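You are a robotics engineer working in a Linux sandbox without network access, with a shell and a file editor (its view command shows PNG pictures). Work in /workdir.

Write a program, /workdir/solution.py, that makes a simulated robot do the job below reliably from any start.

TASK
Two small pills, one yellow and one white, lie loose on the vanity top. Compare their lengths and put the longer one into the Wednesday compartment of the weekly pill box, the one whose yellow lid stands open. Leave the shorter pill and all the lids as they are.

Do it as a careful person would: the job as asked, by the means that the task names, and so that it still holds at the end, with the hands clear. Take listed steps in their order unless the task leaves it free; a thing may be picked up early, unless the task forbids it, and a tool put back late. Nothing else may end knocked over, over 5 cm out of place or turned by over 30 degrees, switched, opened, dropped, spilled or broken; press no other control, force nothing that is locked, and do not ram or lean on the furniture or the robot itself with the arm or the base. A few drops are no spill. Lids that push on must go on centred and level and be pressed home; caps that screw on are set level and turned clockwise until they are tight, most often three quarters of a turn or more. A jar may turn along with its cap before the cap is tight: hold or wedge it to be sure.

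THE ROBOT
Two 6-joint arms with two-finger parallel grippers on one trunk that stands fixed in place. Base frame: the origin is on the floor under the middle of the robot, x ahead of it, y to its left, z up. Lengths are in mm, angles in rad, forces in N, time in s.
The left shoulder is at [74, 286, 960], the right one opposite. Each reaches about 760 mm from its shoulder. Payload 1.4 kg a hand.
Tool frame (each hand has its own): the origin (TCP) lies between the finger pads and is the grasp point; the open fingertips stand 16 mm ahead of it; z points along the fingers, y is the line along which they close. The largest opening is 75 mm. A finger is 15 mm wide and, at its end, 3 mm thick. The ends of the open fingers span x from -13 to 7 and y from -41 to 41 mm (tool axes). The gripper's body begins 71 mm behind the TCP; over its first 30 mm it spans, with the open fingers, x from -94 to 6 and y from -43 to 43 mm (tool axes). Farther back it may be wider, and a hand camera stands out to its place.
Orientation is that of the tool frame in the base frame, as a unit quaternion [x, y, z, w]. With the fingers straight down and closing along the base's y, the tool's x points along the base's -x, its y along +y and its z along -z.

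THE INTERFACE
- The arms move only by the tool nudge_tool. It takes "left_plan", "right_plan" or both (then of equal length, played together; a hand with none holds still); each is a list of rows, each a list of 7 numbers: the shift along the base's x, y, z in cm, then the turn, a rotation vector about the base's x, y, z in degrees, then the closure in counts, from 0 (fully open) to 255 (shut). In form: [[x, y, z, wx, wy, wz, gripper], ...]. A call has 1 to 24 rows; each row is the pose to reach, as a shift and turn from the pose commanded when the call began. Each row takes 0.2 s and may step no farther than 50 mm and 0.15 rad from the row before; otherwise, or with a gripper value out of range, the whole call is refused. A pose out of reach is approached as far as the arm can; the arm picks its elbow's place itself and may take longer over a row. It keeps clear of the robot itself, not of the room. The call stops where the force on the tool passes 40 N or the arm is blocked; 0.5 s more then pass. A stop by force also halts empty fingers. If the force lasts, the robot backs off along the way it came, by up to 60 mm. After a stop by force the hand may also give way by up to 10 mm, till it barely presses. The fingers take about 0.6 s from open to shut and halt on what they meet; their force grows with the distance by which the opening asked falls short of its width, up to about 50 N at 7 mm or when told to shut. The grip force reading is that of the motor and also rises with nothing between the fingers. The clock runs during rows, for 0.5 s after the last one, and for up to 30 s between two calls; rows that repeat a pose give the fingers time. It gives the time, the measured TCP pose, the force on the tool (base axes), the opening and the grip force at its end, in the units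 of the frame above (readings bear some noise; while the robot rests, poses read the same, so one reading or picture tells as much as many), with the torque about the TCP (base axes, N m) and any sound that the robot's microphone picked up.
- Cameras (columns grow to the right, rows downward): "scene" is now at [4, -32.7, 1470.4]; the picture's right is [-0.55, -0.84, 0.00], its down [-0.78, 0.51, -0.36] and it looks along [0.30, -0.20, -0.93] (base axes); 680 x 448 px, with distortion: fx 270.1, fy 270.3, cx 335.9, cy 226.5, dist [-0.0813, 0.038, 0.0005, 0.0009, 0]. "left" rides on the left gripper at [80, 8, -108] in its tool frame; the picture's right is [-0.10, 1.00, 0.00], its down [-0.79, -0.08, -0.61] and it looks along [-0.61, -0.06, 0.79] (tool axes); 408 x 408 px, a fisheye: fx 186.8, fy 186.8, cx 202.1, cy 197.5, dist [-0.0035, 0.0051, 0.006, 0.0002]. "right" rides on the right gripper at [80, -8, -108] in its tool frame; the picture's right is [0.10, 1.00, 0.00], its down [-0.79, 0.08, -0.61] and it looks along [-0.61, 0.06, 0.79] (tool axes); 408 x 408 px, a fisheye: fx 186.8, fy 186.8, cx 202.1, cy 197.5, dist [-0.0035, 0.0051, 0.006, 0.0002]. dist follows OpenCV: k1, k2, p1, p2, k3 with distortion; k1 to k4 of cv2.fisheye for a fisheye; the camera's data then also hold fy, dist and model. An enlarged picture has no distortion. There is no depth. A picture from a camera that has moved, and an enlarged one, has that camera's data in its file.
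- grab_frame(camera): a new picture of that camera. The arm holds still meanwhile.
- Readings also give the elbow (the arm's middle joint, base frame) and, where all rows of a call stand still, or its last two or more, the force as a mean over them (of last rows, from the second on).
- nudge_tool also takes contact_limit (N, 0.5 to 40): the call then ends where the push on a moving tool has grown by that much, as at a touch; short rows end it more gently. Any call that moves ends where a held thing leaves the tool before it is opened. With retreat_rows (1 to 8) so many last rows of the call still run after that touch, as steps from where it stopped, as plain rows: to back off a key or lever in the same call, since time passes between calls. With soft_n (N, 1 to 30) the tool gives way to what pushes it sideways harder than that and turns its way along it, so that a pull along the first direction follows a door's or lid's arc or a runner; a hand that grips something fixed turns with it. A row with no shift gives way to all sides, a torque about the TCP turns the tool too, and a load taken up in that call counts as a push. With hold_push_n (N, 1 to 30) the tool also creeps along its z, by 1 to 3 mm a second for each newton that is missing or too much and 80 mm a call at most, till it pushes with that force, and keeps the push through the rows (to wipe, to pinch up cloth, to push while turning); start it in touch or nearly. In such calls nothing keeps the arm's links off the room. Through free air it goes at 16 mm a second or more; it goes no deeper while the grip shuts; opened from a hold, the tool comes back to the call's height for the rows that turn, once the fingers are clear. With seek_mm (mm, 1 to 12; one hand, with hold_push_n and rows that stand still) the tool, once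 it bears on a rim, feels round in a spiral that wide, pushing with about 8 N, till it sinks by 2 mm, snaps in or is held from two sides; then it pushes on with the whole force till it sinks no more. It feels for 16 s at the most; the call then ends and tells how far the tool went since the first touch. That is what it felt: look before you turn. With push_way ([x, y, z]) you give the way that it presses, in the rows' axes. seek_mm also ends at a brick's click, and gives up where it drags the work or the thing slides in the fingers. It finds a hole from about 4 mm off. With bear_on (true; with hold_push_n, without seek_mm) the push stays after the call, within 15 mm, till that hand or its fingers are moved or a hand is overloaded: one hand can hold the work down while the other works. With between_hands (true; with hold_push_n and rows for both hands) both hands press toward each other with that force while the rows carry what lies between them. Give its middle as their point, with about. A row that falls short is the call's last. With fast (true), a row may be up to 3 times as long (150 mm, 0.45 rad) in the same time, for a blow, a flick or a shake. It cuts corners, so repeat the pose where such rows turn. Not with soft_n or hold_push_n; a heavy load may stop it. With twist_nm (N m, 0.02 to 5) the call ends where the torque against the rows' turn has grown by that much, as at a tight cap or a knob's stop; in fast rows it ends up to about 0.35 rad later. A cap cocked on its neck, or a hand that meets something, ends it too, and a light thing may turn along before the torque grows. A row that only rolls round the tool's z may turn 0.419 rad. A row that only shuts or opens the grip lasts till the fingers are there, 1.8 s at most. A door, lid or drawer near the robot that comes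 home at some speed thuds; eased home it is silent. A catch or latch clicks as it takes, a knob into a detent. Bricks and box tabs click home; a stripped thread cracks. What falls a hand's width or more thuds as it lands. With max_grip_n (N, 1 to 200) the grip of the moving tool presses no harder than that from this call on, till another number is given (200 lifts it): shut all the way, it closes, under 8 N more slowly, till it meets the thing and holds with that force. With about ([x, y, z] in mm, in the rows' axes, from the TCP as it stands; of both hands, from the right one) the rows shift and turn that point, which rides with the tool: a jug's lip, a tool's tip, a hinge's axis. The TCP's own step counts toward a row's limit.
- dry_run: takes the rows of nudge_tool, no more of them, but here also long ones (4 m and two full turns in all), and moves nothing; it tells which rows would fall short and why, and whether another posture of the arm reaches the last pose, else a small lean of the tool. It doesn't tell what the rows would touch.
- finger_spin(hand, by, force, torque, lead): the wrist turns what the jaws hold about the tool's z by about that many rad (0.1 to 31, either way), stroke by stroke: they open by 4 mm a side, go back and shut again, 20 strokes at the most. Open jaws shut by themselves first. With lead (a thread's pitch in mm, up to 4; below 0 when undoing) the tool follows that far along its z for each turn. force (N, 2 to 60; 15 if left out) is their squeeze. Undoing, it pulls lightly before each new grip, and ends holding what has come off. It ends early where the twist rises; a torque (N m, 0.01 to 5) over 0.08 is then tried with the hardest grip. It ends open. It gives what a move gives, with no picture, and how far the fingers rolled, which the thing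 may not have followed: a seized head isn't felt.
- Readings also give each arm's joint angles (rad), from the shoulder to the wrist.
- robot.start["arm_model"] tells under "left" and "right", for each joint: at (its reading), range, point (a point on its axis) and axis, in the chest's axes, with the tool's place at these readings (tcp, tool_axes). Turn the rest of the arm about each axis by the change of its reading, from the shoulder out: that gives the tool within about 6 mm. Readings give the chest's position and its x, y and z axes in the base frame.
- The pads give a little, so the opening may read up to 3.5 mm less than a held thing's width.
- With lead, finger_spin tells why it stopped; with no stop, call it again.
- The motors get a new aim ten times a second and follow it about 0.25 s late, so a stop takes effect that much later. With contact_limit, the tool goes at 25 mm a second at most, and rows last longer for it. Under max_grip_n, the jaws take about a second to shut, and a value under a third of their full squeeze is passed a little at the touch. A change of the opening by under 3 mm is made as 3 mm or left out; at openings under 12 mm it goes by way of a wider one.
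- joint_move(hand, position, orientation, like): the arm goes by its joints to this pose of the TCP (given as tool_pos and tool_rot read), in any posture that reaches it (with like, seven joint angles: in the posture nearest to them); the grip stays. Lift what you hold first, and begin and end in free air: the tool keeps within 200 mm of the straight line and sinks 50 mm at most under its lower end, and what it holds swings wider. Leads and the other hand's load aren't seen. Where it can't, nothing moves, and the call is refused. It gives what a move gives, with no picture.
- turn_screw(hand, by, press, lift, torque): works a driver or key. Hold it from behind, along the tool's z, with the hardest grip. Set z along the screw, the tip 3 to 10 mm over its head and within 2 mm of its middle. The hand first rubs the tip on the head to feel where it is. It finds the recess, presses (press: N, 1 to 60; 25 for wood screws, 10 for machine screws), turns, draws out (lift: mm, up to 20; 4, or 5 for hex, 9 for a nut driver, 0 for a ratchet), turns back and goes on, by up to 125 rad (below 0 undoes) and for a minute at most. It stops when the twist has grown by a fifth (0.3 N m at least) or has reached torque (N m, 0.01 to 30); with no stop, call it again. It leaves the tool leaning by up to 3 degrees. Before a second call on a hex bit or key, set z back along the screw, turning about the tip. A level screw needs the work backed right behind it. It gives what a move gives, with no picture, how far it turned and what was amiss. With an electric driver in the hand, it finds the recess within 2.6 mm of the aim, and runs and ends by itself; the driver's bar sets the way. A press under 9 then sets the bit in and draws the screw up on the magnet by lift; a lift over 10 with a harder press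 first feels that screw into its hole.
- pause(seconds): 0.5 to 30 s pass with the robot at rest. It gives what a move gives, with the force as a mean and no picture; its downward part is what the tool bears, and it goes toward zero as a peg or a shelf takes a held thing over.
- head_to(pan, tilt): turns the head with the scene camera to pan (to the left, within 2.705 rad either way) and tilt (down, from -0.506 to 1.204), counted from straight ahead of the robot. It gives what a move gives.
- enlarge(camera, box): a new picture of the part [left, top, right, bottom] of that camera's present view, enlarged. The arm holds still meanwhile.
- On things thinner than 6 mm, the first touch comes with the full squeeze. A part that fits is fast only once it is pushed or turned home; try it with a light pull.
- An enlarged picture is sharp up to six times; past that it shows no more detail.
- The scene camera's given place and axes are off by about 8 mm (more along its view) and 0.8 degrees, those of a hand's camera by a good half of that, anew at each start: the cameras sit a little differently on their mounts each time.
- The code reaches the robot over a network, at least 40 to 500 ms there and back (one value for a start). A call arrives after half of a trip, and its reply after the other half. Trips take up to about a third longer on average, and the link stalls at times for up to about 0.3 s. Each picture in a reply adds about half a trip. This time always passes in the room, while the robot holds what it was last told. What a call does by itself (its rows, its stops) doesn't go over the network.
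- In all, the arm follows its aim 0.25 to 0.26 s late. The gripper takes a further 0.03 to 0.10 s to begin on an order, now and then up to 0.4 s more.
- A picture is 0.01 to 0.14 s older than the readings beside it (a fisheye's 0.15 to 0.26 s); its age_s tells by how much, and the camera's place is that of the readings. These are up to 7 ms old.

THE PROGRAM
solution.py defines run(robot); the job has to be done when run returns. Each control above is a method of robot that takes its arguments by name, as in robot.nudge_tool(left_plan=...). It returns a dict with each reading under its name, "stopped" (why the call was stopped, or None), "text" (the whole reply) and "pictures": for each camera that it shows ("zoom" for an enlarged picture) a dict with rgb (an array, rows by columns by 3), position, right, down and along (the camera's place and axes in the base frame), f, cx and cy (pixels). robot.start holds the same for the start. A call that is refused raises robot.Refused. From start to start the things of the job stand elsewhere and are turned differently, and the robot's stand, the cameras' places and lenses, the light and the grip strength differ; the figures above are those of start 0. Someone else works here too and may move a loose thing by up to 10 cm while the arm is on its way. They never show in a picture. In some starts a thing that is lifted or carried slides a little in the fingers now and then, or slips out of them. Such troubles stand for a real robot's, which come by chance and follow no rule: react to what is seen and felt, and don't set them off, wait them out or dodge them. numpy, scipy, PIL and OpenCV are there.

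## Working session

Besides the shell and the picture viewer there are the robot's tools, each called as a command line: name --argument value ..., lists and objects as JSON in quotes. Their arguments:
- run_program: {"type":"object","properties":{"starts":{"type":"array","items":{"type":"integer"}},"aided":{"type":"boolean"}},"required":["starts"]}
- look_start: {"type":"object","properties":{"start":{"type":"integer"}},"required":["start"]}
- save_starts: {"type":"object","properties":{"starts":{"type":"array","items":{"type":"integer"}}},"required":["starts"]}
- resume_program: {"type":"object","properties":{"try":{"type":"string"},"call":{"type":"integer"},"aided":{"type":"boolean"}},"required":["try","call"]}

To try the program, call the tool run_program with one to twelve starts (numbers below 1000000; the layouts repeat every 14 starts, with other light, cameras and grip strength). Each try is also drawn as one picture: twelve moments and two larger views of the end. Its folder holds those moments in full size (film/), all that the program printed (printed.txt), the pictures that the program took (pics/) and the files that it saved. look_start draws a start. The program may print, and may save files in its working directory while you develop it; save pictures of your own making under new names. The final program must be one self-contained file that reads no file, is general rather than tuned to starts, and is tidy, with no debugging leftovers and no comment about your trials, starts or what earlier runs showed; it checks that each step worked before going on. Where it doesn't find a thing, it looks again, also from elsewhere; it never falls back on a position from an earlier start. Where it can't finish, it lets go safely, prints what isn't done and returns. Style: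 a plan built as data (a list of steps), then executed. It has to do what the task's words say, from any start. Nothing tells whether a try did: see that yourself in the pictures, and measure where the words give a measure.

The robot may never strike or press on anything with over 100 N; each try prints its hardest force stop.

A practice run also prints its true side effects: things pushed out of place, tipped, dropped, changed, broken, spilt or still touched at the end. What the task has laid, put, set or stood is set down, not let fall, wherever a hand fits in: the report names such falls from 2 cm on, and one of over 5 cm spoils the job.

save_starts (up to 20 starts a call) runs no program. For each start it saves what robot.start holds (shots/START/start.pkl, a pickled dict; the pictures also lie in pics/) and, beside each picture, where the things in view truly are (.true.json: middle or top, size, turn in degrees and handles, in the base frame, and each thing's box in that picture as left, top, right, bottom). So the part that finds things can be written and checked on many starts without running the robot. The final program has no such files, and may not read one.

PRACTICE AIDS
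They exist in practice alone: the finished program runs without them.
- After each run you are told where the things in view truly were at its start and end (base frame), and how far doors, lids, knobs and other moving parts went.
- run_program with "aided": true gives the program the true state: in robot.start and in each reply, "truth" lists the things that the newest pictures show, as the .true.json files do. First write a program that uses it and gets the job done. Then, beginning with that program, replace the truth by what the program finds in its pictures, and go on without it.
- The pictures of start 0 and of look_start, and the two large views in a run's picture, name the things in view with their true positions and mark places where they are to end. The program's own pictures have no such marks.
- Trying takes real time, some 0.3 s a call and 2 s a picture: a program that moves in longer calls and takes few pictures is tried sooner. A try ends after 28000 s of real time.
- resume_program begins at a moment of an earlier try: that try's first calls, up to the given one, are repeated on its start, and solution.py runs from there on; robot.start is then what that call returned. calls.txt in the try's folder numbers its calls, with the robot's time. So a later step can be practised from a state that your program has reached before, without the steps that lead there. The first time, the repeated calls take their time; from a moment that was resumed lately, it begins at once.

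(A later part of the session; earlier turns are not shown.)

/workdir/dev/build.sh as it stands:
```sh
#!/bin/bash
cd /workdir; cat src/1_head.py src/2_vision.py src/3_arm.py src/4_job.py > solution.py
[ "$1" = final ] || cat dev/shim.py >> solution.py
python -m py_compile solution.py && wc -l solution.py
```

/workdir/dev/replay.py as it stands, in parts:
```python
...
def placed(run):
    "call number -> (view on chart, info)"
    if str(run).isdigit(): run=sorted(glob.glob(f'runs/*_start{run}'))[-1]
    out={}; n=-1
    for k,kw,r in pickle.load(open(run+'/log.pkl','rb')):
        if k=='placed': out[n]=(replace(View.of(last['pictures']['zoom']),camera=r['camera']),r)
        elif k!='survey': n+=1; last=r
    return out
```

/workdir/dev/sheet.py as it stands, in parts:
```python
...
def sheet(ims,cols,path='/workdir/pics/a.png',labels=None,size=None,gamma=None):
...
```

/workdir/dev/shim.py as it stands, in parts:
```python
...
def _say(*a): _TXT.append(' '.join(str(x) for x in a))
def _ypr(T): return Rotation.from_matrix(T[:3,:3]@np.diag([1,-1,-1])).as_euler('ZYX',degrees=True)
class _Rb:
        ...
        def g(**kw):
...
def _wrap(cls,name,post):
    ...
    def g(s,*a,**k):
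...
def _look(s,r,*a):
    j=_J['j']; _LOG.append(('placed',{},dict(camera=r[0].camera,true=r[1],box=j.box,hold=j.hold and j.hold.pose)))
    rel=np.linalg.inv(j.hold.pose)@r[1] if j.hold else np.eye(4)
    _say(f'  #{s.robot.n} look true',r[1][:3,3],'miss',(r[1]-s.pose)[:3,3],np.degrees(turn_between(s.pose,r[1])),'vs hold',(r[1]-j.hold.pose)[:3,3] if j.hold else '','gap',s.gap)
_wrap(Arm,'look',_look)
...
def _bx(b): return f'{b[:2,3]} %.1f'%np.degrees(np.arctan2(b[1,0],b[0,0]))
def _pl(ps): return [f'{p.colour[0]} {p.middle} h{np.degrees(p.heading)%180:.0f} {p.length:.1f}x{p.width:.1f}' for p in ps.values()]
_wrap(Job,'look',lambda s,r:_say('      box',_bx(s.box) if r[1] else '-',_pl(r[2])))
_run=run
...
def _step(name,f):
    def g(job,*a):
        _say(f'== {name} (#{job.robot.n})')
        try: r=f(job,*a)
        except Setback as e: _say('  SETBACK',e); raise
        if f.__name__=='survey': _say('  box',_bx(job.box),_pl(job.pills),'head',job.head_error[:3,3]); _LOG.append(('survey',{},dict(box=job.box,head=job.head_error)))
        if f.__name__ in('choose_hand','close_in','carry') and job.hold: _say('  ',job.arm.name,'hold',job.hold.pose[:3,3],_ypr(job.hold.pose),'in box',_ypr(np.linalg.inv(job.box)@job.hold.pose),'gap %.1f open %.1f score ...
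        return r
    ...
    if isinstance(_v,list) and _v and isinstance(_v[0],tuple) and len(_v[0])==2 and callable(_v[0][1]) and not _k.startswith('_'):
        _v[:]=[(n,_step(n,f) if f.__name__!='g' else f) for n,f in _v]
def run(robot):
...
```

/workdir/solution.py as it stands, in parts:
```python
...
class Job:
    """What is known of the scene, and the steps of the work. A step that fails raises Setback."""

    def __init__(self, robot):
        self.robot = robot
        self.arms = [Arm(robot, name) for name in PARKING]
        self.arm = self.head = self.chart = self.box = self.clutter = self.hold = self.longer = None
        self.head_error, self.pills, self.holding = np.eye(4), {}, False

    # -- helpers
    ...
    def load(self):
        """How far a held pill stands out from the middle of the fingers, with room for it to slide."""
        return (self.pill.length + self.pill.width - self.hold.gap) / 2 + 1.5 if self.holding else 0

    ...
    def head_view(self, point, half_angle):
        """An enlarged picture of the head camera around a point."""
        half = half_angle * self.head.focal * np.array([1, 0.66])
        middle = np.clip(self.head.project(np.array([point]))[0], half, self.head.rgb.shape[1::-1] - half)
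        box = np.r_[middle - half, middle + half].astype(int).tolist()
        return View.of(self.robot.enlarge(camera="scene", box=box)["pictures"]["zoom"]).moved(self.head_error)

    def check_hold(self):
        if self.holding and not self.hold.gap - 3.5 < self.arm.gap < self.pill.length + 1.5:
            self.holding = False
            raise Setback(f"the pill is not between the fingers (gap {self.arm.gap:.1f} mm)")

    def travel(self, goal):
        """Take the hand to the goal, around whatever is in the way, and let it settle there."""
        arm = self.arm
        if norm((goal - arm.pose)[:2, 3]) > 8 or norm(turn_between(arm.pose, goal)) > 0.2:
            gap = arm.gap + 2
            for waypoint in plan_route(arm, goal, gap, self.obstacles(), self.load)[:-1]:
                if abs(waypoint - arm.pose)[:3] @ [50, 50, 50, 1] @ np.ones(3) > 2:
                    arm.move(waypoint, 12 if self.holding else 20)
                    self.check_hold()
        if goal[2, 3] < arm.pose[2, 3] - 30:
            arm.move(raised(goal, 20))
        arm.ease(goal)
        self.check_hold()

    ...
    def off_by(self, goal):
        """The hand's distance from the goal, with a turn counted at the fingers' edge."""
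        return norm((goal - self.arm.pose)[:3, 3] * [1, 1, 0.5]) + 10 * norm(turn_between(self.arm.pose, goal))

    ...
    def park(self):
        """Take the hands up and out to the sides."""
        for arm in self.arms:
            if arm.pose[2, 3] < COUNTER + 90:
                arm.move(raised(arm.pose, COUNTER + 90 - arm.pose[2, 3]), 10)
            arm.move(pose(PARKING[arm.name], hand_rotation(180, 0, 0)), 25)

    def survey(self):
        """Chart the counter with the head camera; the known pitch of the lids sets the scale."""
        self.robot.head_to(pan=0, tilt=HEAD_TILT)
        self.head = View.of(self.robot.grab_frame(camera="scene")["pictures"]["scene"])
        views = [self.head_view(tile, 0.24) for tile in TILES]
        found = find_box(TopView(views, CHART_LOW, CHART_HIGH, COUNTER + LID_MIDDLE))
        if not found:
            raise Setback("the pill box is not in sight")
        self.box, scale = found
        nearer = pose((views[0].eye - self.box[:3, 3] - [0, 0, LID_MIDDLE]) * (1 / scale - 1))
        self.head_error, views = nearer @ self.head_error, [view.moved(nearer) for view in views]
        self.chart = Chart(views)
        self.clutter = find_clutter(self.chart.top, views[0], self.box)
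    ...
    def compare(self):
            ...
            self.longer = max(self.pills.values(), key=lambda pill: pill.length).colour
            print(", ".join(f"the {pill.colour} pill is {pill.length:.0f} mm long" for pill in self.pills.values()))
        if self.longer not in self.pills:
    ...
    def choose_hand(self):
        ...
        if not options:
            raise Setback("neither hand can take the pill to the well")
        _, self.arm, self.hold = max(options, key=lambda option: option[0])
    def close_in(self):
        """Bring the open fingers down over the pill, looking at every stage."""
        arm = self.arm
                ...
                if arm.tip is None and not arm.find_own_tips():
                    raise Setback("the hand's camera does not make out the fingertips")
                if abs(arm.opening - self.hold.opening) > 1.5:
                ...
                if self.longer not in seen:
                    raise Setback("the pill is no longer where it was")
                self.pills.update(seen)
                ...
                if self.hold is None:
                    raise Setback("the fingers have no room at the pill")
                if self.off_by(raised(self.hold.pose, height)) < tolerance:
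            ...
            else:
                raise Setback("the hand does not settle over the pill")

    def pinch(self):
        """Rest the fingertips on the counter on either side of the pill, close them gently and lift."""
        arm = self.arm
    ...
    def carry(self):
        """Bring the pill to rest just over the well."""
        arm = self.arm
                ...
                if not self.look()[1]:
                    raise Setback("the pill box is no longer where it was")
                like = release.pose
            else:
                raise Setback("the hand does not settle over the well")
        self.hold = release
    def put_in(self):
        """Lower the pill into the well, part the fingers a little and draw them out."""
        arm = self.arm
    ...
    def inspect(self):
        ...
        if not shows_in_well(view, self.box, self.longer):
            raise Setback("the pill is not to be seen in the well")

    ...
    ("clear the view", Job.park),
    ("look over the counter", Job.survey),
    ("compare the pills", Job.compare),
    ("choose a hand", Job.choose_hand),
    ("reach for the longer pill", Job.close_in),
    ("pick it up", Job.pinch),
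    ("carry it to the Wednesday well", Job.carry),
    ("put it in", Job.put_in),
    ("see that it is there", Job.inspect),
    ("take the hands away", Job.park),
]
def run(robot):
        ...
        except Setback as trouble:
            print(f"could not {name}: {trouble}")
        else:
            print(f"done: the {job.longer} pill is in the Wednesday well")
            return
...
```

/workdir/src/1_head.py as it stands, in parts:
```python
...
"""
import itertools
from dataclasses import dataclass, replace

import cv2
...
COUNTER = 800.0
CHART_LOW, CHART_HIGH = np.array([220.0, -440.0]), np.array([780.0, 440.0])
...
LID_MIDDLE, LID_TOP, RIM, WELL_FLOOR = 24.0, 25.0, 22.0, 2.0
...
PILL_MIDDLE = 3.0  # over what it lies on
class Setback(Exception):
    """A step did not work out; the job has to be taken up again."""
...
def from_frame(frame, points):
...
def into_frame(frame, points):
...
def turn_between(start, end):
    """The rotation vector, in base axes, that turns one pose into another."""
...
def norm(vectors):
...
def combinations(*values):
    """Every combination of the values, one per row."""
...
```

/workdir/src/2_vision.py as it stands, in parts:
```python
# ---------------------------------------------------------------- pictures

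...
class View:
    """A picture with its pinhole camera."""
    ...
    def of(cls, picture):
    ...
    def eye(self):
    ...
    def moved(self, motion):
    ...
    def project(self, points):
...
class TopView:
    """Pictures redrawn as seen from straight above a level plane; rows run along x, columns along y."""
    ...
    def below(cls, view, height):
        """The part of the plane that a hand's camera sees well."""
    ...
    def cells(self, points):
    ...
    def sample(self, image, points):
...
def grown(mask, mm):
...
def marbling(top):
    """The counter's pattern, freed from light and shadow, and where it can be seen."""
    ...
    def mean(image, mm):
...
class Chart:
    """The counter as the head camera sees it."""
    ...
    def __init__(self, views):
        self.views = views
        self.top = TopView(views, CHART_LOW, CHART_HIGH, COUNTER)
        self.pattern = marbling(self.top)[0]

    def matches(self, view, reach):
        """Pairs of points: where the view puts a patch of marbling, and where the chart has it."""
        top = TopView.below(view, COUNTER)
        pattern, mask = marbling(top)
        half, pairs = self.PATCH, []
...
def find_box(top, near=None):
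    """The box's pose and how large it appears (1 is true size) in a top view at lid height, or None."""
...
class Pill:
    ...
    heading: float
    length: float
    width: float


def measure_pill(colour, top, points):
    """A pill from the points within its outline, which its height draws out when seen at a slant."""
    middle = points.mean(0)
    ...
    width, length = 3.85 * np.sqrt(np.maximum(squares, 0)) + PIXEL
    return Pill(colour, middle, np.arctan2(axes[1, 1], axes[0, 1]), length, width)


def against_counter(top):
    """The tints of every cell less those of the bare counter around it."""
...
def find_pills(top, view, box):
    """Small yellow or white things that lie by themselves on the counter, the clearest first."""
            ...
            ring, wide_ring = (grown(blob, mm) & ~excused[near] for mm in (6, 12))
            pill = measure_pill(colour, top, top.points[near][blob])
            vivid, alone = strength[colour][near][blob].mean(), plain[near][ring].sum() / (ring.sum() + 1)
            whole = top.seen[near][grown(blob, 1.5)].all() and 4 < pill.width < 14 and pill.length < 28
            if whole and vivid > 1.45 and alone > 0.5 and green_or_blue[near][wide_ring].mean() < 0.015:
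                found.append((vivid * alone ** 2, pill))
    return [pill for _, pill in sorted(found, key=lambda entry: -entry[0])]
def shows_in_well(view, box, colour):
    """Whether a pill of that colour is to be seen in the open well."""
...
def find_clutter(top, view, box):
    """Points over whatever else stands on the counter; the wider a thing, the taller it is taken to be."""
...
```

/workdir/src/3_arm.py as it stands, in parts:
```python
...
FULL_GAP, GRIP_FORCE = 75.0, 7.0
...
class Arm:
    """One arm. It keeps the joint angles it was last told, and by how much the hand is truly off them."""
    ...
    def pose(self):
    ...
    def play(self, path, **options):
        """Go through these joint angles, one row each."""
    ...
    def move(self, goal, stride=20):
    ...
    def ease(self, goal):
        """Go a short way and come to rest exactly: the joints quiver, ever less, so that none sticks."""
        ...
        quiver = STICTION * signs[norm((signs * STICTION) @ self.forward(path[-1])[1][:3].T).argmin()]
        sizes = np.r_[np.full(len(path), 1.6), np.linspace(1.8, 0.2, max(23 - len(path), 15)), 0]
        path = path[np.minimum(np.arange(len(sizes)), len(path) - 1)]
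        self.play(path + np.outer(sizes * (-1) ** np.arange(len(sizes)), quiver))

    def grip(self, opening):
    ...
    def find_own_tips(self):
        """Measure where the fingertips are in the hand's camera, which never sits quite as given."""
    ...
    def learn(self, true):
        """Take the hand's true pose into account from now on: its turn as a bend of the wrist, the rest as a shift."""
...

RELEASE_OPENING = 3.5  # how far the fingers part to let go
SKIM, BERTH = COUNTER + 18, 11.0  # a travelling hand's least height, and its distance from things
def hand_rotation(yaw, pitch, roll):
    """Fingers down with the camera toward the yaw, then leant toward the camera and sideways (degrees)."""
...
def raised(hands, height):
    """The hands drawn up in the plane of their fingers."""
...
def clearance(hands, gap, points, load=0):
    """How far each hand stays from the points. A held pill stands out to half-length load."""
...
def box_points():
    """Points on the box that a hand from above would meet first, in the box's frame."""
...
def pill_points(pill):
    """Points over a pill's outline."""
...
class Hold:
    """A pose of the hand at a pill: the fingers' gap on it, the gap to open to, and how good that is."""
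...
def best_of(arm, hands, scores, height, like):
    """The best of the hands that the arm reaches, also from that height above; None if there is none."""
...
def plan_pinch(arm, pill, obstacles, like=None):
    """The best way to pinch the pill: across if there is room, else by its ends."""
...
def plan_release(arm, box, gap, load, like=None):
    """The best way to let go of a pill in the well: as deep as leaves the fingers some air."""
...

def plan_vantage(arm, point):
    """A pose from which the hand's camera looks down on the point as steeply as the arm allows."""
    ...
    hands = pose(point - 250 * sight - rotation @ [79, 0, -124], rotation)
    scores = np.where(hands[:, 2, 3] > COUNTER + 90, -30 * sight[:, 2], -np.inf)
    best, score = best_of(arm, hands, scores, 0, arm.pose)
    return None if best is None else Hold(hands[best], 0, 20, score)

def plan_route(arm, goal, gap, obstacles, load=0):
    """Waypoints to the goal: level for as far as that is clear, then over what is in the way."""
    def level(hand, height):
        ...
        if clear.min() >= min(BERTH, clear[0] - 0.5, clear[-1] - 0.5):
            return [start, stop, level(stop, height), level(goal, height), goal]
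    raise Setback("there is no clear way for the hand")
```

View /workdir/pics/a.png

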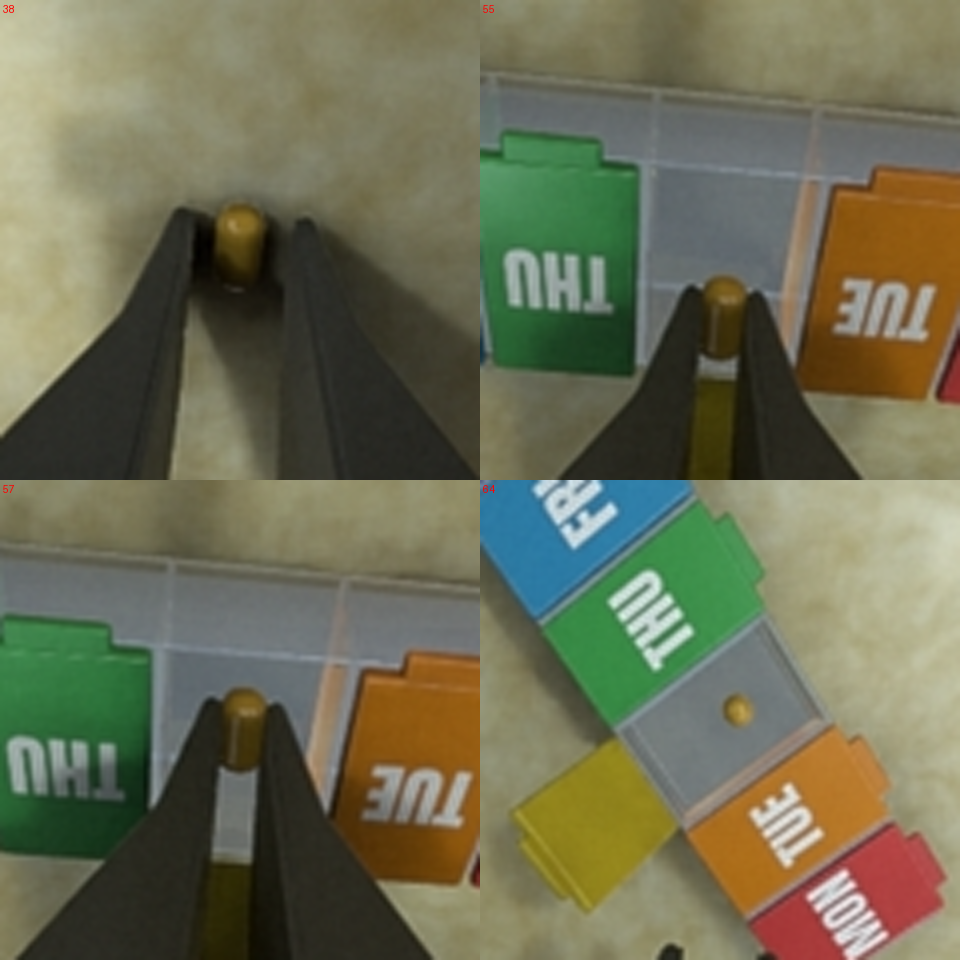

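```bash
cd /workdir && cp -r src src_v1 && cat > src/4_job.py <<'E'
# ---------------------------------------------------------------- the job

PARKING = {"right": [230, -420, 980], "left": [230, 420, 980]}
HEAD_PANS, HEAD_TILT = (0, 0.15, -0.15), 0.98
TILES = combinations((365, 600), (-260, 0, 260), [COUNTER])
AROUND_BOX = np.array([[0, 0, 0], [0, 70, 0], [0, -60, 0], [110, 60, 0], [110, -60, 0], [-90, 0, 0]])
ALL_OVER = combinations((370, 520), (-250, -80, 80, 250), [COUNTER])
BETWEEN_HANDS = np.array([410, 0, COUNTER + PILL_MIDDLE])
ROUNDS = 8


class Job:
    """What is known of the scene, and the steps of the work. A step that fails raises Setback."""

    def __init__(self, robot):
        self.robot, self.pans = robot, cycle(HEAD_PANS)
        self.arms = [Arm(robot, name) for name in PARKING]
        self.arm = self.head = self.head_error = self.chart = self.box = self.clutter = None
        self.pills, self.longer, self.hold, self.release = {}, None, None, None
        self.holding = self.in_well = False

    # -- what is known

    @property
    def pill(self):
        return self.pills[self.longer]

    @property
    def load(self):
        """How far a held pill stands out from the middle of the fingers, with room for it to slide."""
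        return (self.pill.length + self.pill.width - self.hold.gap) / 2 + 1.5 if self.holding else 0

    def obstacles(self):
        others = [pill_points(pill) for colour, pill in self.pills.items() if colour != self.longer]
        return np.concatenate([from_frame(self.box, box_points()), self.clutter, *others])

    def lead(self):
        """By how much one pill is longer than the other; 0 unless both were seen whole."""
        lengths = [pill.length for pill in self.pills.values() if pill.whole]
        return np.ptp(lengths) if len(lengths) == 2 else 0

    def off_by(self, goal):
        """The hand's distance from the goal, with a turn counted at the fingers' edge."""
        return norm((goal - self.arm.pose)[:3, 3] * [1, 1, 0.5]) + 10 * norm(turn_between(self.arm.pose, goal))

    def check_hold(self):
        if self.holding and self.arm.gap < self.pill.width - 4:
            self.holding = False
            raise Setback("the pill is not between the fingers")

    # -- looking and moving

    def head_view(self, point, half_angle):
        """An enlarged picture of the head camera around a point."""
        half = half_angle * self.head.focal * np.array([1, 0.66])
        middle = np.clip(self.head.project(np.array([point]))[0], half, self.head.rgb.shape[1::-1] - half)
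        box = np.r_[middle - half, middle + half].astype(int).tolist()
        return View.of(self.robot.enlarge(camera="scene", box=box)["pictures"]["zoom"]).moved(self.head_error)

    def look(self):
        """Learn from the hand's camera where the hand and the box are. Returns the view, and if it has the box."""
        view, true = self.arm.look(self.chart)
        self.arm.learn(true)
        found = find_box(TopView.below(view, COUNTER + LID_MIDDLE), self.box)
        if found:
            self.box = found[0]
        return view, bool(found)

    def spot_pills(self, view):
        """Bring the pills' places up to date from a hand's view. Returns the colours seen."""
        found, seen = find_pills(TopView.below(view, COUNTER + PILL_MIDDLE), view, self.box), set()
        for colour in {pill.colour for pill in found}:
            known, alike = self.pills.get(colour), [pill for pill in found if pill.colour == colour]
            if known is not None:
                alike = [pill for pill in alike if norm(pill.middle - known.middle) < (130 if self.longer else 15)]
                alike.sort(key=lambda pill: norm(pill.middle - known.middle))
            if alike:
                self.pills[colour] = alike[0]
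                seen.add(colour)
        return seen

    def travel(self, goal):
        """Take the hand to the goal, around whatever is in the way, and let it settle there."""
        arm = self.arm
        if norm((goal - arm.pose)[:2, 3]) > 8 or norm(turn_between(arm.pose, goal)) > 0.2:
            for waypoint in plan_route(arm, goal, arm.gap + 2, self.obstacles(), self.load):
                if self.off_by(waypoint) > 1:
                    arm.move(waypoint, 12 if self.holding else 20)
                    self.check_hold()
        if goal[2, 3] < arm.pose[2, 3] - 30:
            arm.move(raised(goal, 20))
        arm.ease(goal)
        self.check_hold()

    def take_up(self, arm):
        """Go on with this arm; the other one gets out of the way."""
        if self.arm not in (None, arm):
            self.park()
        self.arm = arm

    def look_down_on(self, point):
        """Look at a place from above, with the hand at work if it gets there."""
        for arm in sorted(self.arms, key=lambda arm: norm(arm.pose[:3, 3] - point)):
            vantage = plan_vantage(arm, point, self.obstacles())
            if vantage is not None:
                self.take_up(arm)
                self.travel(vantage)
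                view, box_seen = self.look()
                self.spot_pills(view)
                self.in_well = bool(self.longer) and box_seen and shows_in_well(view, self.box, self.longer)
                return

    # -- steps

    def lay_down(self):
        """Lay a pill that is still held on a free spot that both hands reach, else where it came from."""
        if not self.holding:
            return
        arm, obstacles = self.arm, self.obstacles()
        spots = BETWEEN_HANDS + combinations(range(-60, 61, 20), range(-140, 141, 20), [0])
        free = [spot for spot in spots if self.chart.has_room(spot) and norm((obstacles - spot)[:, :2]).min() > 45]
        if free:
            spot = min(free, key=lambda spot: norm(spot - BETWEEN_HANDS))
            self.hold = plan_pinch(arm, replace(self.pill, middle=spot), obstacles, self.hold.pose) or self.hold
        arm.ease(raised(arm.pose, max(COUNTER + LID_TOP + 12 - arm.pose[2, 3], 0)))
        self.travel(raised(self.hold.pose, 20))
        with suppress(Setback):
            self.look()
        arm.ease(self.hold.pose)
        arm.grip(arm.gap + 8)
        self.holding = False

    def park(self):
        """Take the hands up and out to the sides."""
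        for arm in self.arms:
            place = pose(PARKING[arm.name], hand_rotation(180, 0, 0))
            if arm.pose[2, 3] < COUNTER + 90:
                arm.move(raised(arm.pose, COUNTER + 90 - arm.pose[2, 3]), 10)
            if norm((place - arm.pose)[:3, 3]) > 10:
                arm.move(place, 25)

    def survey(self):
        """Chart the counter with the head camera; the known pitch of the lids sets the scale."""
        self.robot.head_to(pan=next(self.pans), tilt=HEAD_TILT)
        self.head, self.head_error = View.of(self.robot.grab_frame(camera="scene")["pictures"]["scene"]), np.eye(4)
        views = [self.head_view(tile, 0.24) for tile in TILES]
        found = find_box(TopView(views, CHART_LOW, CHART_HIGH, COUNTER + LID_MIDDLE))
        if not found:
            raise Setback("the pill box is not in sight")
        self.box, scale = found
        self.head_error = pose((views[0].eye - self.box[:3, 3] - [0, 0, LID_MIDDLE]) * (1 / scale - 1))
        views = [view.moved(self.head_error) for view in views]
        self.chart = Chart(views)
        self.clutter = find_clutter(self.chart.top, views[0], self.box)
        pills = find_pills(TopView(views, CHART_LOW, CHART_HIGH, COUNTER + PILL_MIDDLE), views[0], self.box)
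        self.pills = {pill.colour: pill for pill in reversed(pills)}

    def search(self):
        """Where the head leaves a doubt, look from above: at the pills, around the box, then all over."""
        places = [] if self.longer else [pill.middle for pill in self.pills.values()]
        for place in [*places, *from_frame(self.box, AROUND_BOX), *ALL_OVER]:
            if self.in_well or self.longer in self.pills or self.lead() > 3:
                return
            self.look_down_on(place)

    def compare(self):
        if self.longer is None:
            if self.lead() < 1:
                raise Setback("the two pills are not both to be seen and told apart")
            self.longer = max(self.pills.values(), key=lambda pill: pill.length).colour
            print(", ".join(f"the {pill.colour} pill is {pill.length:.0f} mm long" for pill in self.pills.values()))
        if self.longer not in self.pills:
            raise Setback(f"the {self.longer} pill is nowhere to be seen")

    def choose_hand(self):
        """The hand that does best at both the pill and the well; failing that, one that can pass the pill over."""
        pinches = [plan_pinch(arm, self.pill, self.obstacles()) for arm in self.arms]
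        releases = [plan_release(arm, self.box, pinch.gap - 1.5 if pinch else 6, 8) for arm, pinch in zip(self.arms, pinches)]
        if not any(pinches) or not any(releases):
            raise Setback("neither hand can take the pill to the well")
        scores = [pinch.score + (release.score if release else -100) if pinch else -np.inf
                  for pinch, release in zip(pinches, releases)]
        self.take_up(self.arms[np.argmax(scores)])
        self.hold = pinches[np.argmax(scores)]

    def close_in(self):
        """Bring the open fingers down over the pill, looking at every stage."""
        arm = self.arm
        for height, tolerance in ((85, 15), (32, 4), (12, 1.2)):
            for tries in range(8):
                self.travel(raised(self.hold.pose, height))
                if arm.tip is None and not arm.find_own_tips():
                    raise Setback("the hand's camera does not make out the fingertips")
                if abs(arm.opening - self.hold.opening) > 1.5:
                    arm.grip(self.hold.opening)
                if self.longer not in self.spot_pills(self.look()[0]):
                    raise Setback("the pill is no longer where it was")
                self.hold = plan_pinch(arm, self.pill, self.obstacles(), self.hold.pose)
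                if self.hold is None:
                    raise Setback("the fingers have no room at the pill")
                if self.off_by(raised(self.hold.pose, height)) < tolerance * (1 + tries / 8):
                    break
            else:
                raise Setback("the hand does not settle over the pill")

    def pinch(self):
        """Rest the fingertips on the counter on either side of the pill, close them gently and lift."""
        arm, hold = self.arm, self.hold
        for _ in range(4):
            arm.ease(raised(hold.pose, -1.5))
            self.look()
            along, across, _ = into_frame(hold.pose, arm.pose[None, :3, 3])[0]
            if abs(along) < 2.5 and abs(across) < 2 and arm.pose[2, 3] < hold.pose[2, 3] + 2:
                break
            arm.ease(raised(hold.pose, 10))
            self.look()
        else:
            raise Setback("the fingertips do not get down beside the pill")
        arm.grip(0)
        if not hold.gap - 4 < arm.gap < hold.gap + 2:
            arm.grip(hold.opening)
            raise Setback("the fingers have not closed on the pill as they should")
        self.holding = True
        arm.ease(raised(hold.pose, 15))
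        self.check_hold()

    def carry(self):
        """Bring the pill to rest just over the well."""
        arm, self.release = self.arm, None
        view = self.head_view(self.box[:3, 3], 0.35)
        found = find_box(TopView([view], self.box[:2, 3] - 230, self.box[:2, 3] + 230, COUNTER + LID_MIDDLE), self.box)
        if found:
            self.box = found[0]
        for height, tolerance in ((LID_TOP + 15, 4), (LID_TOP + 6, 1)):
            for tries in range(8):
                before = self.release
                self.release = plan_release(arm, self.box, arm.gap, self.load, before and before.pose)
                if self.release is None:
                    raise Setback(f"the {arm.name} hand does not get into the well")
                over = raised(self.release.pose, COUNTER + height - self.release.pose[2, 3])
                if before and self.off_by(over) < tolerance * (1 + tries / 8):
                    break
                self.travel(over)
                if not self.look()[1]:
                    raise Setback("the pill box is no longer where it was")
            else:
                raise Setback("the hand does not settle over the well")

    def put_in(self):
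        """Lower the pill into the well, part the fingers a little and draw them out."""
        arm, inside = self.arm, np.linalg.inv(self.box) @ self.release.pose
        for _ in range(3):
            arm.ease(self.box @ inside)
            self.check_hold()
            self.look()
            if self.off_by(self.box @ inside) > 6:
                raise Setback("the fingertips have missed the well")
            if self.off_by(self.box @ inside) < 2:
                break
        held = arm.gap
        for extra in (0, 3):
            if arm.gap < held + 2.5:
                arm.grip(self.release.opening + extra)
        self.holding = False
        arm.ease(raised(self.box @ inside, 22))
        arm.move(raised(self.box @ inside, 75), 10)

    def inspect(self):
        self.look_down_on(self.box[:3, 3])
        if not self.in_well:
            raise Setback("the pill is not to be seen in the well")


HANDS_CLEAR = [
    ("lay down what is held", Job.lay_down),
    ("take the hands away", Job.park),
]
PLAN = HANDS_CLEAR + [
    ("look over the counter", Job.survey),
    ("find the pills", Job.search),
    ("pick out the longer pill", Job.compare),
    ("choose a hand", Job.choose_hand),
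    ("reach for the pill", Job.close_in),
    ("pick it up", Job.pinch),
    ("carry it to the Wednesday well", Job.carry),
    ("put it in", Job.put_in),
    ("see that it is there", Job.inspect),
]


def execute(job, plan, until=lambda: False):
    """Take the steps in their order. Returns whether that went without a setback."""
    for name, step in plan:
        if until():
            break
        try:
            step(job)
        except (Setback, job.robot.Refused) as trouble:
            print(f"could not {name}: {trouble}")
            return False
    return True


def run(robot):
    job = Job(robot)
    any(execute(job, PLAN, lambda: job.in_well) for _ in range(ROUNDS))
    if not any(execute(job, HANDS_CLEAR) for _ in range(3)):
        print("not done: the hands are not clear")
    if job.in_well:
        print(f"done: the {job.longer} pill is in the Wednesday well")
    else:
        print("not done: the longer pill has not been seen in the Wednesday well")
E
python - <<'E'
import re
def sub(path,a,b):
    s=open(path).read(); assert s.count(a)==1,(path,a,s.count(a)); open(path,'w').write(s.replace(a,b))
sub('src/1_head.py','import itertools\nfrom dataclasses import dataclass, replace\n','from contextlib import suppress\nfrom dataclasses import dataclass, replace\nfrom itertools import cycle\n')
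V='src/2_vision.py'
sub(V,'''        self.views = views
        self.top = TopView(views, CHART_LOW, CHART_HIGH, COUNTER)
        self.pattern = marbling(self.top)[0]
''','''        self.top = TopView(views, CHART_LOW, CHART_HIGH, COUNTER)
        self.pattern, self.bare = marbling(self.top)

    def has_room(self, point):
        """Whether the counter is bare for a good way around the point."""
        return self.top.sample(self.bare, point + combinations(*[range(-40, 41, 5)] * 2, [0])).mean() > 0.95
''')
sub(V,'''    length: float
    width: float


def measure_pill(colour, top, points):''','''    length: float
    width: float
    whole: bool  # no part of it may be hidden


def measure_pill(colour, top, points, whole):''')
sub(V,'length, width)\n\n\ndef against','length, width, whole)\n\n\ndef against')
sub(V,'''            pill = measure_pill(colour, top, top.points[near][blob])
''','''            pill = measure_pill(colour, top, top.points[near][blob], free[near][grown(blob, 1)].all())
''')
sub(V,'''            whole = top.seen[near][grown(blob, 1.5)].all() and 4 < pill.width < 14 and pill.length < 28
            if whole and vivid > 1.45 and alone > 0.5 and green_or_blue[near][wide_ring].mean() < 0.015:
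                found.append((vivid * alone ** 2, pill))''','''            fits = top.seen[near][grown(blob, 1.5)].all() and 5 < pill.width < 14 and pill.length < 28
            if fits and vivid > 1.45 and alone > 0.5 and green_or_blue[near][wide_ring].mean() < 0.015:
                found.append((min(vivid, 2.5) * alone ** 2 * min(pill.width, 7), pill))''')
A='src/3_arm.py'
sub(A,'''        sizes = np.r_[np.full(len(path), 1.6), np.linspace(1.8, 0.2, max(23 - len(path), 15)), 0]
        path = path[np.minimum(np.arange(len(sizes)), len(path) - 1)]
        self.play(path + np.outer(sizes * (-1) ** np.arange(len(sizes)), quiver))''','''        if len(path) > 1:
            self.play(path + np.outer(1.2 * (-1) ** np.arange(len(path), 0, -1), quiver))
        self.play(path[-1] + np.outer(np.r_[np.linspace(2, 0.2, 23), 0] * (-1) ** np.arange(24), quiver))''')
sub(A,'RELEASE_OPENING = 3.5','RELEASE_OPENING = 4.0')
sub(A,'def plan_vantage(arm, point):','def plan_vantage(arm, point, obstacles):')
sub(A,'''    scores = np.where(hands[:, 2, 3] > COUNTER + 90, -30 * sight[:, 2], -np.inf)
    best, score = best_of(arm, hands, scores, 0, arm.pose)
    return None if best is None else Hold(hands[best], 0, 20, score)''','''    clear = (hands[:, 2, 3] > COUNTER + 90) & (clearance(hands, FULL_GAP, obstacles) > 2 * BERTH)
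    best, _ = best_of(arm, hands, np.where(clear, -30 * sight[:, 2], -np.inf), 0, arm.pose)
    return None if best is None else hands[best]''')
sub(A,'return [start, stop, level(stop, height), level(goal, height), goal]','return [start, stop, level(stop, height), level(goal, height)]')
sub(A,'"""Waypoints to the goal: level','"""Waypoints to a place over the goal: level')
S='dev/shim.py'
sub(S,"_wrap(Job,'look',lambda s,r:_say('      box',_bx(s.box) if r[1] else '-',_pl(r[2])))","""def _jl(s,r): _TXT[-1]+=' box '+(_bx(s.box) if r[1] else '-')
_wrap(Job,'look',_jl)
def _sp(s,r,v): _say('      ',_pl({c:s.pills[c] for c in sorted(r)}))
_wrap(Job,'spot_pills',_sp)""")
sub(S,"if f.__name__ in('choose_hand','close_in','carry') and job.hold: _say('  ',job.arm.name,'hold',job.hold.pose[:3,3],_ypr(job.hold.pose),'in box',_ypr(np.linalg.inv(job.box)@job.hold.pose),'gap %.1f open %.1f score %.1f'%(job.hold.gap,job.hold.opening,job.hold.score))",
"""h=job.release if f.__name__=='carry' else job.hold
        if f.__name__ in('choose_hand','close_in','carry') and h: _say('  ',job.arm.name,'hold',h.pose[:3,3],_ypr(h.pose),'in box',_ypr(np.linalg.inv(job.box)@h.pose),'gap %.1f open %.1f score %.1f'%(h.gap,h.opening,h.score))""")
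sub(S,"""    rel=np.linalg.inv(j.hold.pose)@r[1] if j.hold else np.eye(4)
""","""    h=j.release if j.holding and j.release else j.hold
""")
sub(S,"'miss',(r[1]-s.pose)[:3,3],np.degrees(turn_between(s.pose,r[1])),'vs hold',(r[1]-j.hold.pose)[:3,3] if j.hold else '','gap',s.gap)","'miss',(r[1]-s.pose)[:3,3],'%.1f'%np.degrees(norm(turn_between(s.pose,r[1]))),'vs',(np.linalg.inv(h.pose)@r[1])[:3,3] if h else '','gap',s.gap)")
sub(S,"_v[:]=[(n,_step(n,f) if f.__name__!='g' else f) for n,f in _v]","_v[:]=[(n,_step(n,f)) for n,f in _v]")
E
cat dev/t_vis.py dev/t_plan.py; dev/build.sh
```

```text
import sys,pickle,time,glob; sys.path.insert(0,'dev')
exec(open('src/1_head.py').read()+open('src/2_vision.py').read())
from sheet import sheet
np.set_printoptions(linewidth=200,suppress=True,precision=2)
def show(p): return f"{p.colour} {p.middle[:2]} h{np.degrees(p.heading)%180:.0f} {p.length:.1f}x{p.width:.1f}"
if __name__=='__main__':
  ims=[]
  for run in [f'013_start{s}' for s in range(14,21)]+['009_start2','010_start8']:
    log=pickle.load(open(f'runs/{run}/log.pkl','rb'))
    views=[View.of(r['pictures']['zoom']) for t,r in log if t=='tile']
    t0=time.time()
    top=TopView(views,CHART_LOW,CHART_HIGH,COUNTER+LID_MIDDLE); t1=time.time()
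    box,scale=find_box(top); t2=time.time()
    hsv=cv2.cvtColor(top.rgb/255,cv2.COLOR_RGB2HSV)
    hs=[np.median(top.sample(hsv,from_frame(box,combinations([d*26-6,d*26,d*26+6],[-16,16],[0]))),0) for d in LID_HUES]
    top=TopView(views,CHART_LOW,CHART_HIGH,COUNTER+3)
    pills=find_pills(top,views[0],box); t3=time.time()
    cl=find_clutter(top,views[0],box)
    print(run,box[:2,3],round(np.degrees(np.arctan2(box[1,0],box[0,0])),1),round(scale,4),[show(p) for p in pills],len(cl),np.diff([t0,t1,t2,t3,time.time()]))
    im=top.rgb.astype(np.uint8); im[~bare_counter(top)]//=2
    for c in top.cells(cl): cv2.circle(im,(int(c[1]),int(c[0])),3,(255,0,0),-1)
    ims.append(im[::-1,::-1].copy())
  sheet(ims,3,size=640)
import sys,pickle,time; sys.path.insert(0,'dev')
exec(''.join(open(f'src/{f}.py').read() for f in ('1_head','2_vision','3_arm')))
np.set_printoptions(linewidth=200,suppress=True,precision=1)
L={0:((366,-163,13),(464,-177),(479,-59,-46)),1:((416,-119,-170),(455,-81),(460,10,33)),2:((403,-159,-49),(410,-116),(467,-30,0)),3:((464,-136,57),(466,-123),(532,-190,-99)),4:((378,-198,152),(382,-186),(455,-81,78)),5:((585,-71,-162),(463,-127),(516,-4,1)),6:((434,-161,-24),(399,-120),(481,23,73)),7:((498,227,59),(490,-10),(589,-7,115)),8:((387,-9,33),(411,-96),(481,-115,-98)),9:((462,-87,144),(449,-111),(473,7,176)),10:((303,-100,-134),(398,-97),(386,-49,179)),11:((303,-163,-66),(409,-153),(491,-106,105)),12:((426,-137,-158),(441,-85),(444,20,-92)),13:((407,57,-45),(470,-65),(508,30,-97))}
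class Rb: pass
def ypr(T): return Rotation.from_matrix(T[:3,:3]@np.diag([1,-1,-1])).as_euler('ZYX',degrees=True)
def scene(s):
    c,t,b=L[s]; box=flat_pose(b[0],b[1],np.radians(b[2]))@pose([-26,0,0])
    cap=Pill('yellow',np.array([c[0],c[1],803.]),np.radians(c[2]),14.4,7.4); tab=Pill('white',np.array([*t,803.]),0,8.4,7.8)
    rb=Rb(); rb.start=pickle.load(open(f'shots/{s}/start.pkl','rb'))
    return rb,box,cap,tab
if __name__=='__main__':
  for s in L:
    rb,box,cap,tab=scene(s)
    obs=np.r_[from_frame(box,box_points()),pill_points(tab)]
    for h in ('right','left'):
        arm=Arm(rb,h); t0=time.time()
        g=plan_pinch(arm,cap,obs); t1=time.time()
        if g is None: print(s,h,'no pinch'); continue
        r=plan_release(arm,box,g.gap,8 if g.gap<10 else 4); t2=time.time()
        loc=r and np.linalg.inv(box)@r.pose
        print(s,h,'pinch %.1f'%g.score,ypr(g.pose)-[L[s][0][2],0,0],g.pose[:3,3]-cap.middle,'open %.1f clr %.1f'%(g.opening,clearance(g.pose[None],g.opening,obs)[0]),'| rel',r and ('%.1f'%r.score,ypr(loc),loc[:3,3],'%.1f'%clearance(loc[None],r.opening,box_points(),8)[0]),'t %.1f %.1f'%(t1-t0,t2-t1))
1139 solution.py
```

```bash
cd /workdir && cat > dev/ed.py <<'E'
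def sub(path,a,b):
    path={'H':'src/1_head.py','V':'src/2_vision.py','A':'src/3_arm.py','J':'src/4_job.py','S':'dev/shim.py'}.get(path,path)
    s=open(path).read(); assert s.count(a)==1,(path,a,s.count(a)); open(path,'w').write(s.replace(a,b))
E
python - <<'E'
import sys; sys.path.insert(0,'dev')
from ed import sub
sub('J','''    any(execute(job, PLAN, lambda: job.in_well) for _ in range(ROUNDS))
''','''    for _ in range(ROUNDS):
        if execute(job, PLAN, until=lambda: job.in_well):
            break
''')
sub('J','''                alike.sort(key''','''                if self.longer and known.whole:
                    alike = [pill for pill in alike if abs(pill.length - known.length) < 3]
                alike.sort(key''')
sub('dev/t_plan.py','14.4,7.4)','14.4,7.4,True)')
sub('dev/t_plan.py','8.4,7.8)','8.4,7.8,True)')
sub('dev/t_plan.py','plan_release(arm,box,g.gap,','plan_release(arm,box,g.gap-1.3,')
E
dev/build.sh; python dev/t_vis.py | cut -c1-260; python dev/t_plan.py
```

```text
1143 solution.py
013_start14 [469.28 -63.16] -45.3 1.0163 ['yellow [ 375.55 -187.79] h10 15.2x7.8', 'white [ 474.09 -202.23] h60 8.4x7.8'] 533 [1.73 1.3  2.05 0.61]
013_start15 [443.36   6.33] 33.4 1.0039 ['yellow [ 422.18 -108.36] h8 15.0x7.7', 'white [461.51 -70.98] h84 8.4x7.7'] 650 [1.54 1.25 1.98 0.65]
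013_start16 [440.4  -27.67] 0.9 0.9809 ['white [ 410.8  -112.09] h56 8.1x7.8', 'yellow [ 403.96 -153.77] h132 14.7x7.5'] 812 [1.64 1.34 2.34 0.66]
013_start17 [ 543.1  -160.64] -98.7 1.0192 [] 607 [1.61 1.24 2.13 0.72]
013_start18 [458.35 -94.88] 78.0 0.9849 ['white [ 392.74 -173.66] h78 8.4x7.7', 'yellow [ 388.24 -185.76] h153 15.1x7.4'] 628 [1.62 1.24 2.31 0.67]
013_start19 [491.13  -4.79] 1.0 0.996 ['yellow [585.2  -71.88] h13 15.6x7.4', 'white [ 463.99 -127.83] h75 8.2x7.8'] 655 [1.64 1.25 2.06 0.61]
013_start20 [469.63  -2.09] 72.6 0.9957 ['yellow [ 430.03 -161.14] h156 15.5x7.6', 'white [ 394.96 -119.74] h60 8.5x7.7'] 810 [1.55 1.19 2.3  0.73]
009_start2 [457.68 -48.31] -0.4 1.0023 ['white [ 426.21 -133.12] h83 8.2x7.7', 'yellow [ 418.39 -175.06] h131 15.2x7.6'] 506 [1.16 1.15 1.75 0.68]
010_start8 [495.27 -97.42] -98.5 1.022 ['white [ 419.51 -104.11] h68 8.4x7.9'] 545 [1.13 1.23 1.76 0.72]
0 right pinch 15.2 [-180.    0.    0.] [ 0.  0. -3.] open 15.4 clr 50.0 | rel ('0.7', array([-90.,  10.,   0.]), array([ 0. , -1.5, 14. ]), '2.1') t 0.1 0.3
0 left pinch 11.5 [-180.   16.    7.] [ 1.8  0.3 -0.1] open 15.4 clr 50.0 | rel ('0.4', array([180.,  20.,   0.]), array([-0.5,  0. , 14. ]), '2.1') t 0.1 0.3
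1 right pinch 15.2 [0. 0. 0.] [ 0.  0. -3.] open 15.4 clr 21.0 | rel ('1.3', array([90.,  0.,  0.]), array([-0. ,  3.4, 11.5]), '1.9') t 0.1 0.3
1 left pinch 12.6 [ 0. 32. -0.] [3.8 0.7 0.2] open 15.4 clr 30.9 | rel ('0.7', array([90., 10., -0.]), array([-0. ,  1.5, 14. ]), '2.1') t 0.1 0.3
2 right pinch 15.2 [180.   0.   0.] [ 0.  0. -3.] open 15.4 clr 18.7 | rel ('0.8', array([180.,  10.,   0.]), array([-1.5,  0. , 14. ]), '2.2') t 0.1 0.2
2 left pinch 13.3 [180.  24.   0.] [ 2.1 -2.4 -0.6] open 15.4 clr 17.9 | rel ('0.4', array([180.,  20.,   0.]), array([-0.5,  0. , 14. ]), '2.1') t 0.1 0.3
3 right pinch 7.1 [-180.   16.   -7.] [-0.4 -0.6 -0.1] open 15.4 clr 2.0 | rel ('0.7', array([-90.,  10.,   0.]), array([ 0. , -1.5, 14. ]), '2.1') t 0.1 0.3
3 left pinch 5.9 [25. 40.  0.] [-0.5 -3.6  0.9] open 18.4 clr 2.1 | rel ('-8.7', array([-80.,  40.,  16.]), array([ 0.8, -3. , 17. ]), '0.5') t 0.1 0.5
4 right pinch 2.8 [-270.   16.   -7.] [-0.3 -0.8  0.3] open 22.4 clr 2.5 | rel ('0.8', array([180.,  10.,   0.]), array([-1.5, -0. , 14. ]), '2.2') t 0.1 0.2
4 left no pinch
5 right pinch 13.3 [ 0. 24. -0.] [ 3.   1.  -0.6] open 15.4 clr 21.9 | rel ('0.4', array([180.,  20.,   0.]), array([-0.5, -0. , 14. ]), '2.1') t 0.1 0.2
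5 left pinch 1.5 [270.  40.  -7.] [ 0.8 -2.4  2.2] open 22.4 clr 3.0 | rel ('0.4', array([180.,  20.,   0.]), array([-0.5, -0. , 14. ]), '2.1') t 0.3 0.4
6 right pinch 15.2 [180.   0.   0.] [ 0.  0. -3.] open 15.4 clr 38.0 | rel ('0.4', array([180.,  20.,   0.]), array([-0.5,  0. , 14. ]), '2.1') t 0.1 0.3
6 left pinch 12.6 [180.  32.   0.] [ 3.5 -1.6  0.2] open 15.4 clr 33.1 | rel ('-0.0', array([-0., 20.,  0.]), array([ 0.5,  0. , 14. ]), '2.1') t 0.1 0.2
7 right no pinch
7 left pinch 15.2 [-180.    0.    0.] [ 0.  0. -3.] open 15.4 clr 50.0 | rel ('-4.5', array([  0.,  30., -16.]), array([-0.3,  3.1, 17. ]), '2.1') t 0.1 0.4
8 right pinch 15.0 [-180.    8.    0.] [ 1.   0.7 -2.2] open 15.4 clr 40.0 | rel ('0.8', array([-0., 10., -0.]), array([ 1.5,  0. , 14. ]), '2.2') t 0.1 0.2
8 left pinch 15.2 [-180.    0.    0.] [ 0.  0. -3.] open 15.4 clr 38.6 | rel ('-0.9', array([180.,  20., -16.]), array([-0.6,  1.5, 14. ]), '2.0') t 0.1 0.3
9 right pinch 15.0 [0. 8. 0.] [ 1.  -0.7 -2.2] open 15.4 clr 10.9 | rel ('0.4', array([-0., 20., -0.]), array([ 0.5,  0. , 14. ]), '2.1') t 0.1 0.3
9 left pinch 13.8 [ 0. 24.  0.] [ 2.6 -1.9 -0.6] open 15.4 clr 11.2 | rel ('0.4', array([-0., 20., -0.]), array([ 0.5,  0. , 14. ]), '2.1') t 0.1 0.3
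10 right pinch 13.5 [ 0. 24.  0.] [ 2.2  2.3 -0.6] open 15.4 clr 7.4 | rel ('1.6', array([90.,  0.,  0.]), array([ 0. ,  3.4, 11.5]), '1.9') t 0.1 0.3
10 left pinch 15.0 [180.   8.   0.] [-0.8 -0.9 -2.2] open 15.4 clr 10.4 | rel ('0.6', array([ 0., 10., -0.]), array([ 1.5,  0. , 14. ]), '2.2') t 0.2 0.3
11 right pinch 15.2 [0. 0. 0.] [ 0.  0. -3.] open 15.4 clr 50.0 | rel ('0.7', array([90., 10., -0.]), array([ 0. ,  1.5, 14. ]), '2.1') t 0.1 0.3
11 left pinch 14.6 [180.  16.   0.] [ 0.9 -2.  -1.3] open 15.4 clr 50.0 | rel ('-2.5', array([  0.,  30., -16.]), array([-0.3, -0.9, 17. ]), '2.0') t 0.1 0.3
12 right pinch 15.2 [0. 0. 0.] [ 0.  0. -3.] open 15.4 clr 26.3 | rel ('0.4', array([ 0., 20.,  0.]), array([ 0.5,  0. , 14. ]), '2.1') t 0.1 0.3
12 left pinch 10.2 [ 0. 32.  7.] [2.9 1.1 1.3] open 15.4 clr 29.0 | rel ('0.8', array([180.,  10.,   0.]), array([-1.5,  0. , 14. ]), '2.2') t 0.1 0.3
13 right pinch 13.9 [180.   0.   0.] [ 0.  0. -3.] open 15.4 clr 27.9 | rel ('-0.9', array([-0., 20., 16.]), array([ 0.6,  1.5, 14. ]), '2.0') t 0.1 0.3
13 left pinch 15.1 [180.   0.   0.] [ 0.  0. -3.] open 15.4 clr 27.9 | rel ('0.1', array([180.,  20.,   0.]), array([-0.5,  0. , 14. ]), '2.1') t 0.1 0.3
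```

```bash
cd /workdir && cat > dev/cand.py <<'E'
import sys,pickle,glob; sys.path.insert(0,'dev')
src=open('src/1_head.py').read()+open('src/2_vision.py').read()+open('src/3_arm.py').read()
src=src.replace("            if fits and vivid","            DBG.append((pill,fits,vivid,alone,green_or_blue[near][wide_ring].mean()))\n            if fits and vivid")
DBG=[]
exec(src)
from sheet import sheet
np.set_printoptions(linewidth=200,suppress=True,precision=1)
def surveys(run):
    log=pickle.load(open(run+'/log.pkl','rb'))
    if len(log[0])==2 or any(len(e)==2 for e in log):
        vs=[[View.of(r['pictures']['zoom']) for t,r in log if t=='tile']]
    else:
        vs=[]
        for i,e in enumerate(log):
            if e[0]=='head_to': vs.append([View.of(x[2]['pictures']['zoom']) for x in log[i+2:i+8]])
    for views in vs:
        box,scale=find_box(TopView(views,CHART_LOW,CHART_HIGH,COUNTER+LID_MIDDLE))
        he=pose((views[0].eye-box[:3,3]-[0,0,LID_MIDDLE])*(1/scale-1))
        yield [v.moved(he) for v in views],box
def cands(top,view,box):
    DBG.clear(); ps=find_pills(top,view,box)
    for p,f,v,a,g in DBG:
        k=[i for i,q in enumerate(ps) if q is p]
        if k or (f and v>1.2 and a>0.25): print('   ',k or '-',p.colour[0],p.middle[:2],'%.1fx%.1f whole %d vivid %.2f alone %.2f gb %.3f'%(p.length,p.width,p.whole,v,a,g))
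    return ps
if __name__=='__main__':
    ims=[]
    for run in sys.argv[1:]:
        if run.isdigit(): run=sorted(glob.glob(f'runs/*_start{run}'))[-1]
        for views,box in surveys(run):
            print(run); top=TopView(views,CHART_LOW,CHART_HIGH,COUNTER+3); cands(top,views[0],box)
            c=top.cells(box[:3,3]).astype(int); ims.append(top.rgb.astype(np.uint8)[max(c[0]-320,0):c[0]+200,max(c[1]-360,0):c[1]+280][::-1,::-1].copy())
    sheet(ims,min(3,len(ims)))
E
python dev/cand.py 17 runs/010_start8
```

```text
runs/013_start17
runs/010_start8
    [0] w [ 421.4 -104.1] 8.2x7.8 whole 1 vivid 1.80 alone 1.00 gb 0.000
```

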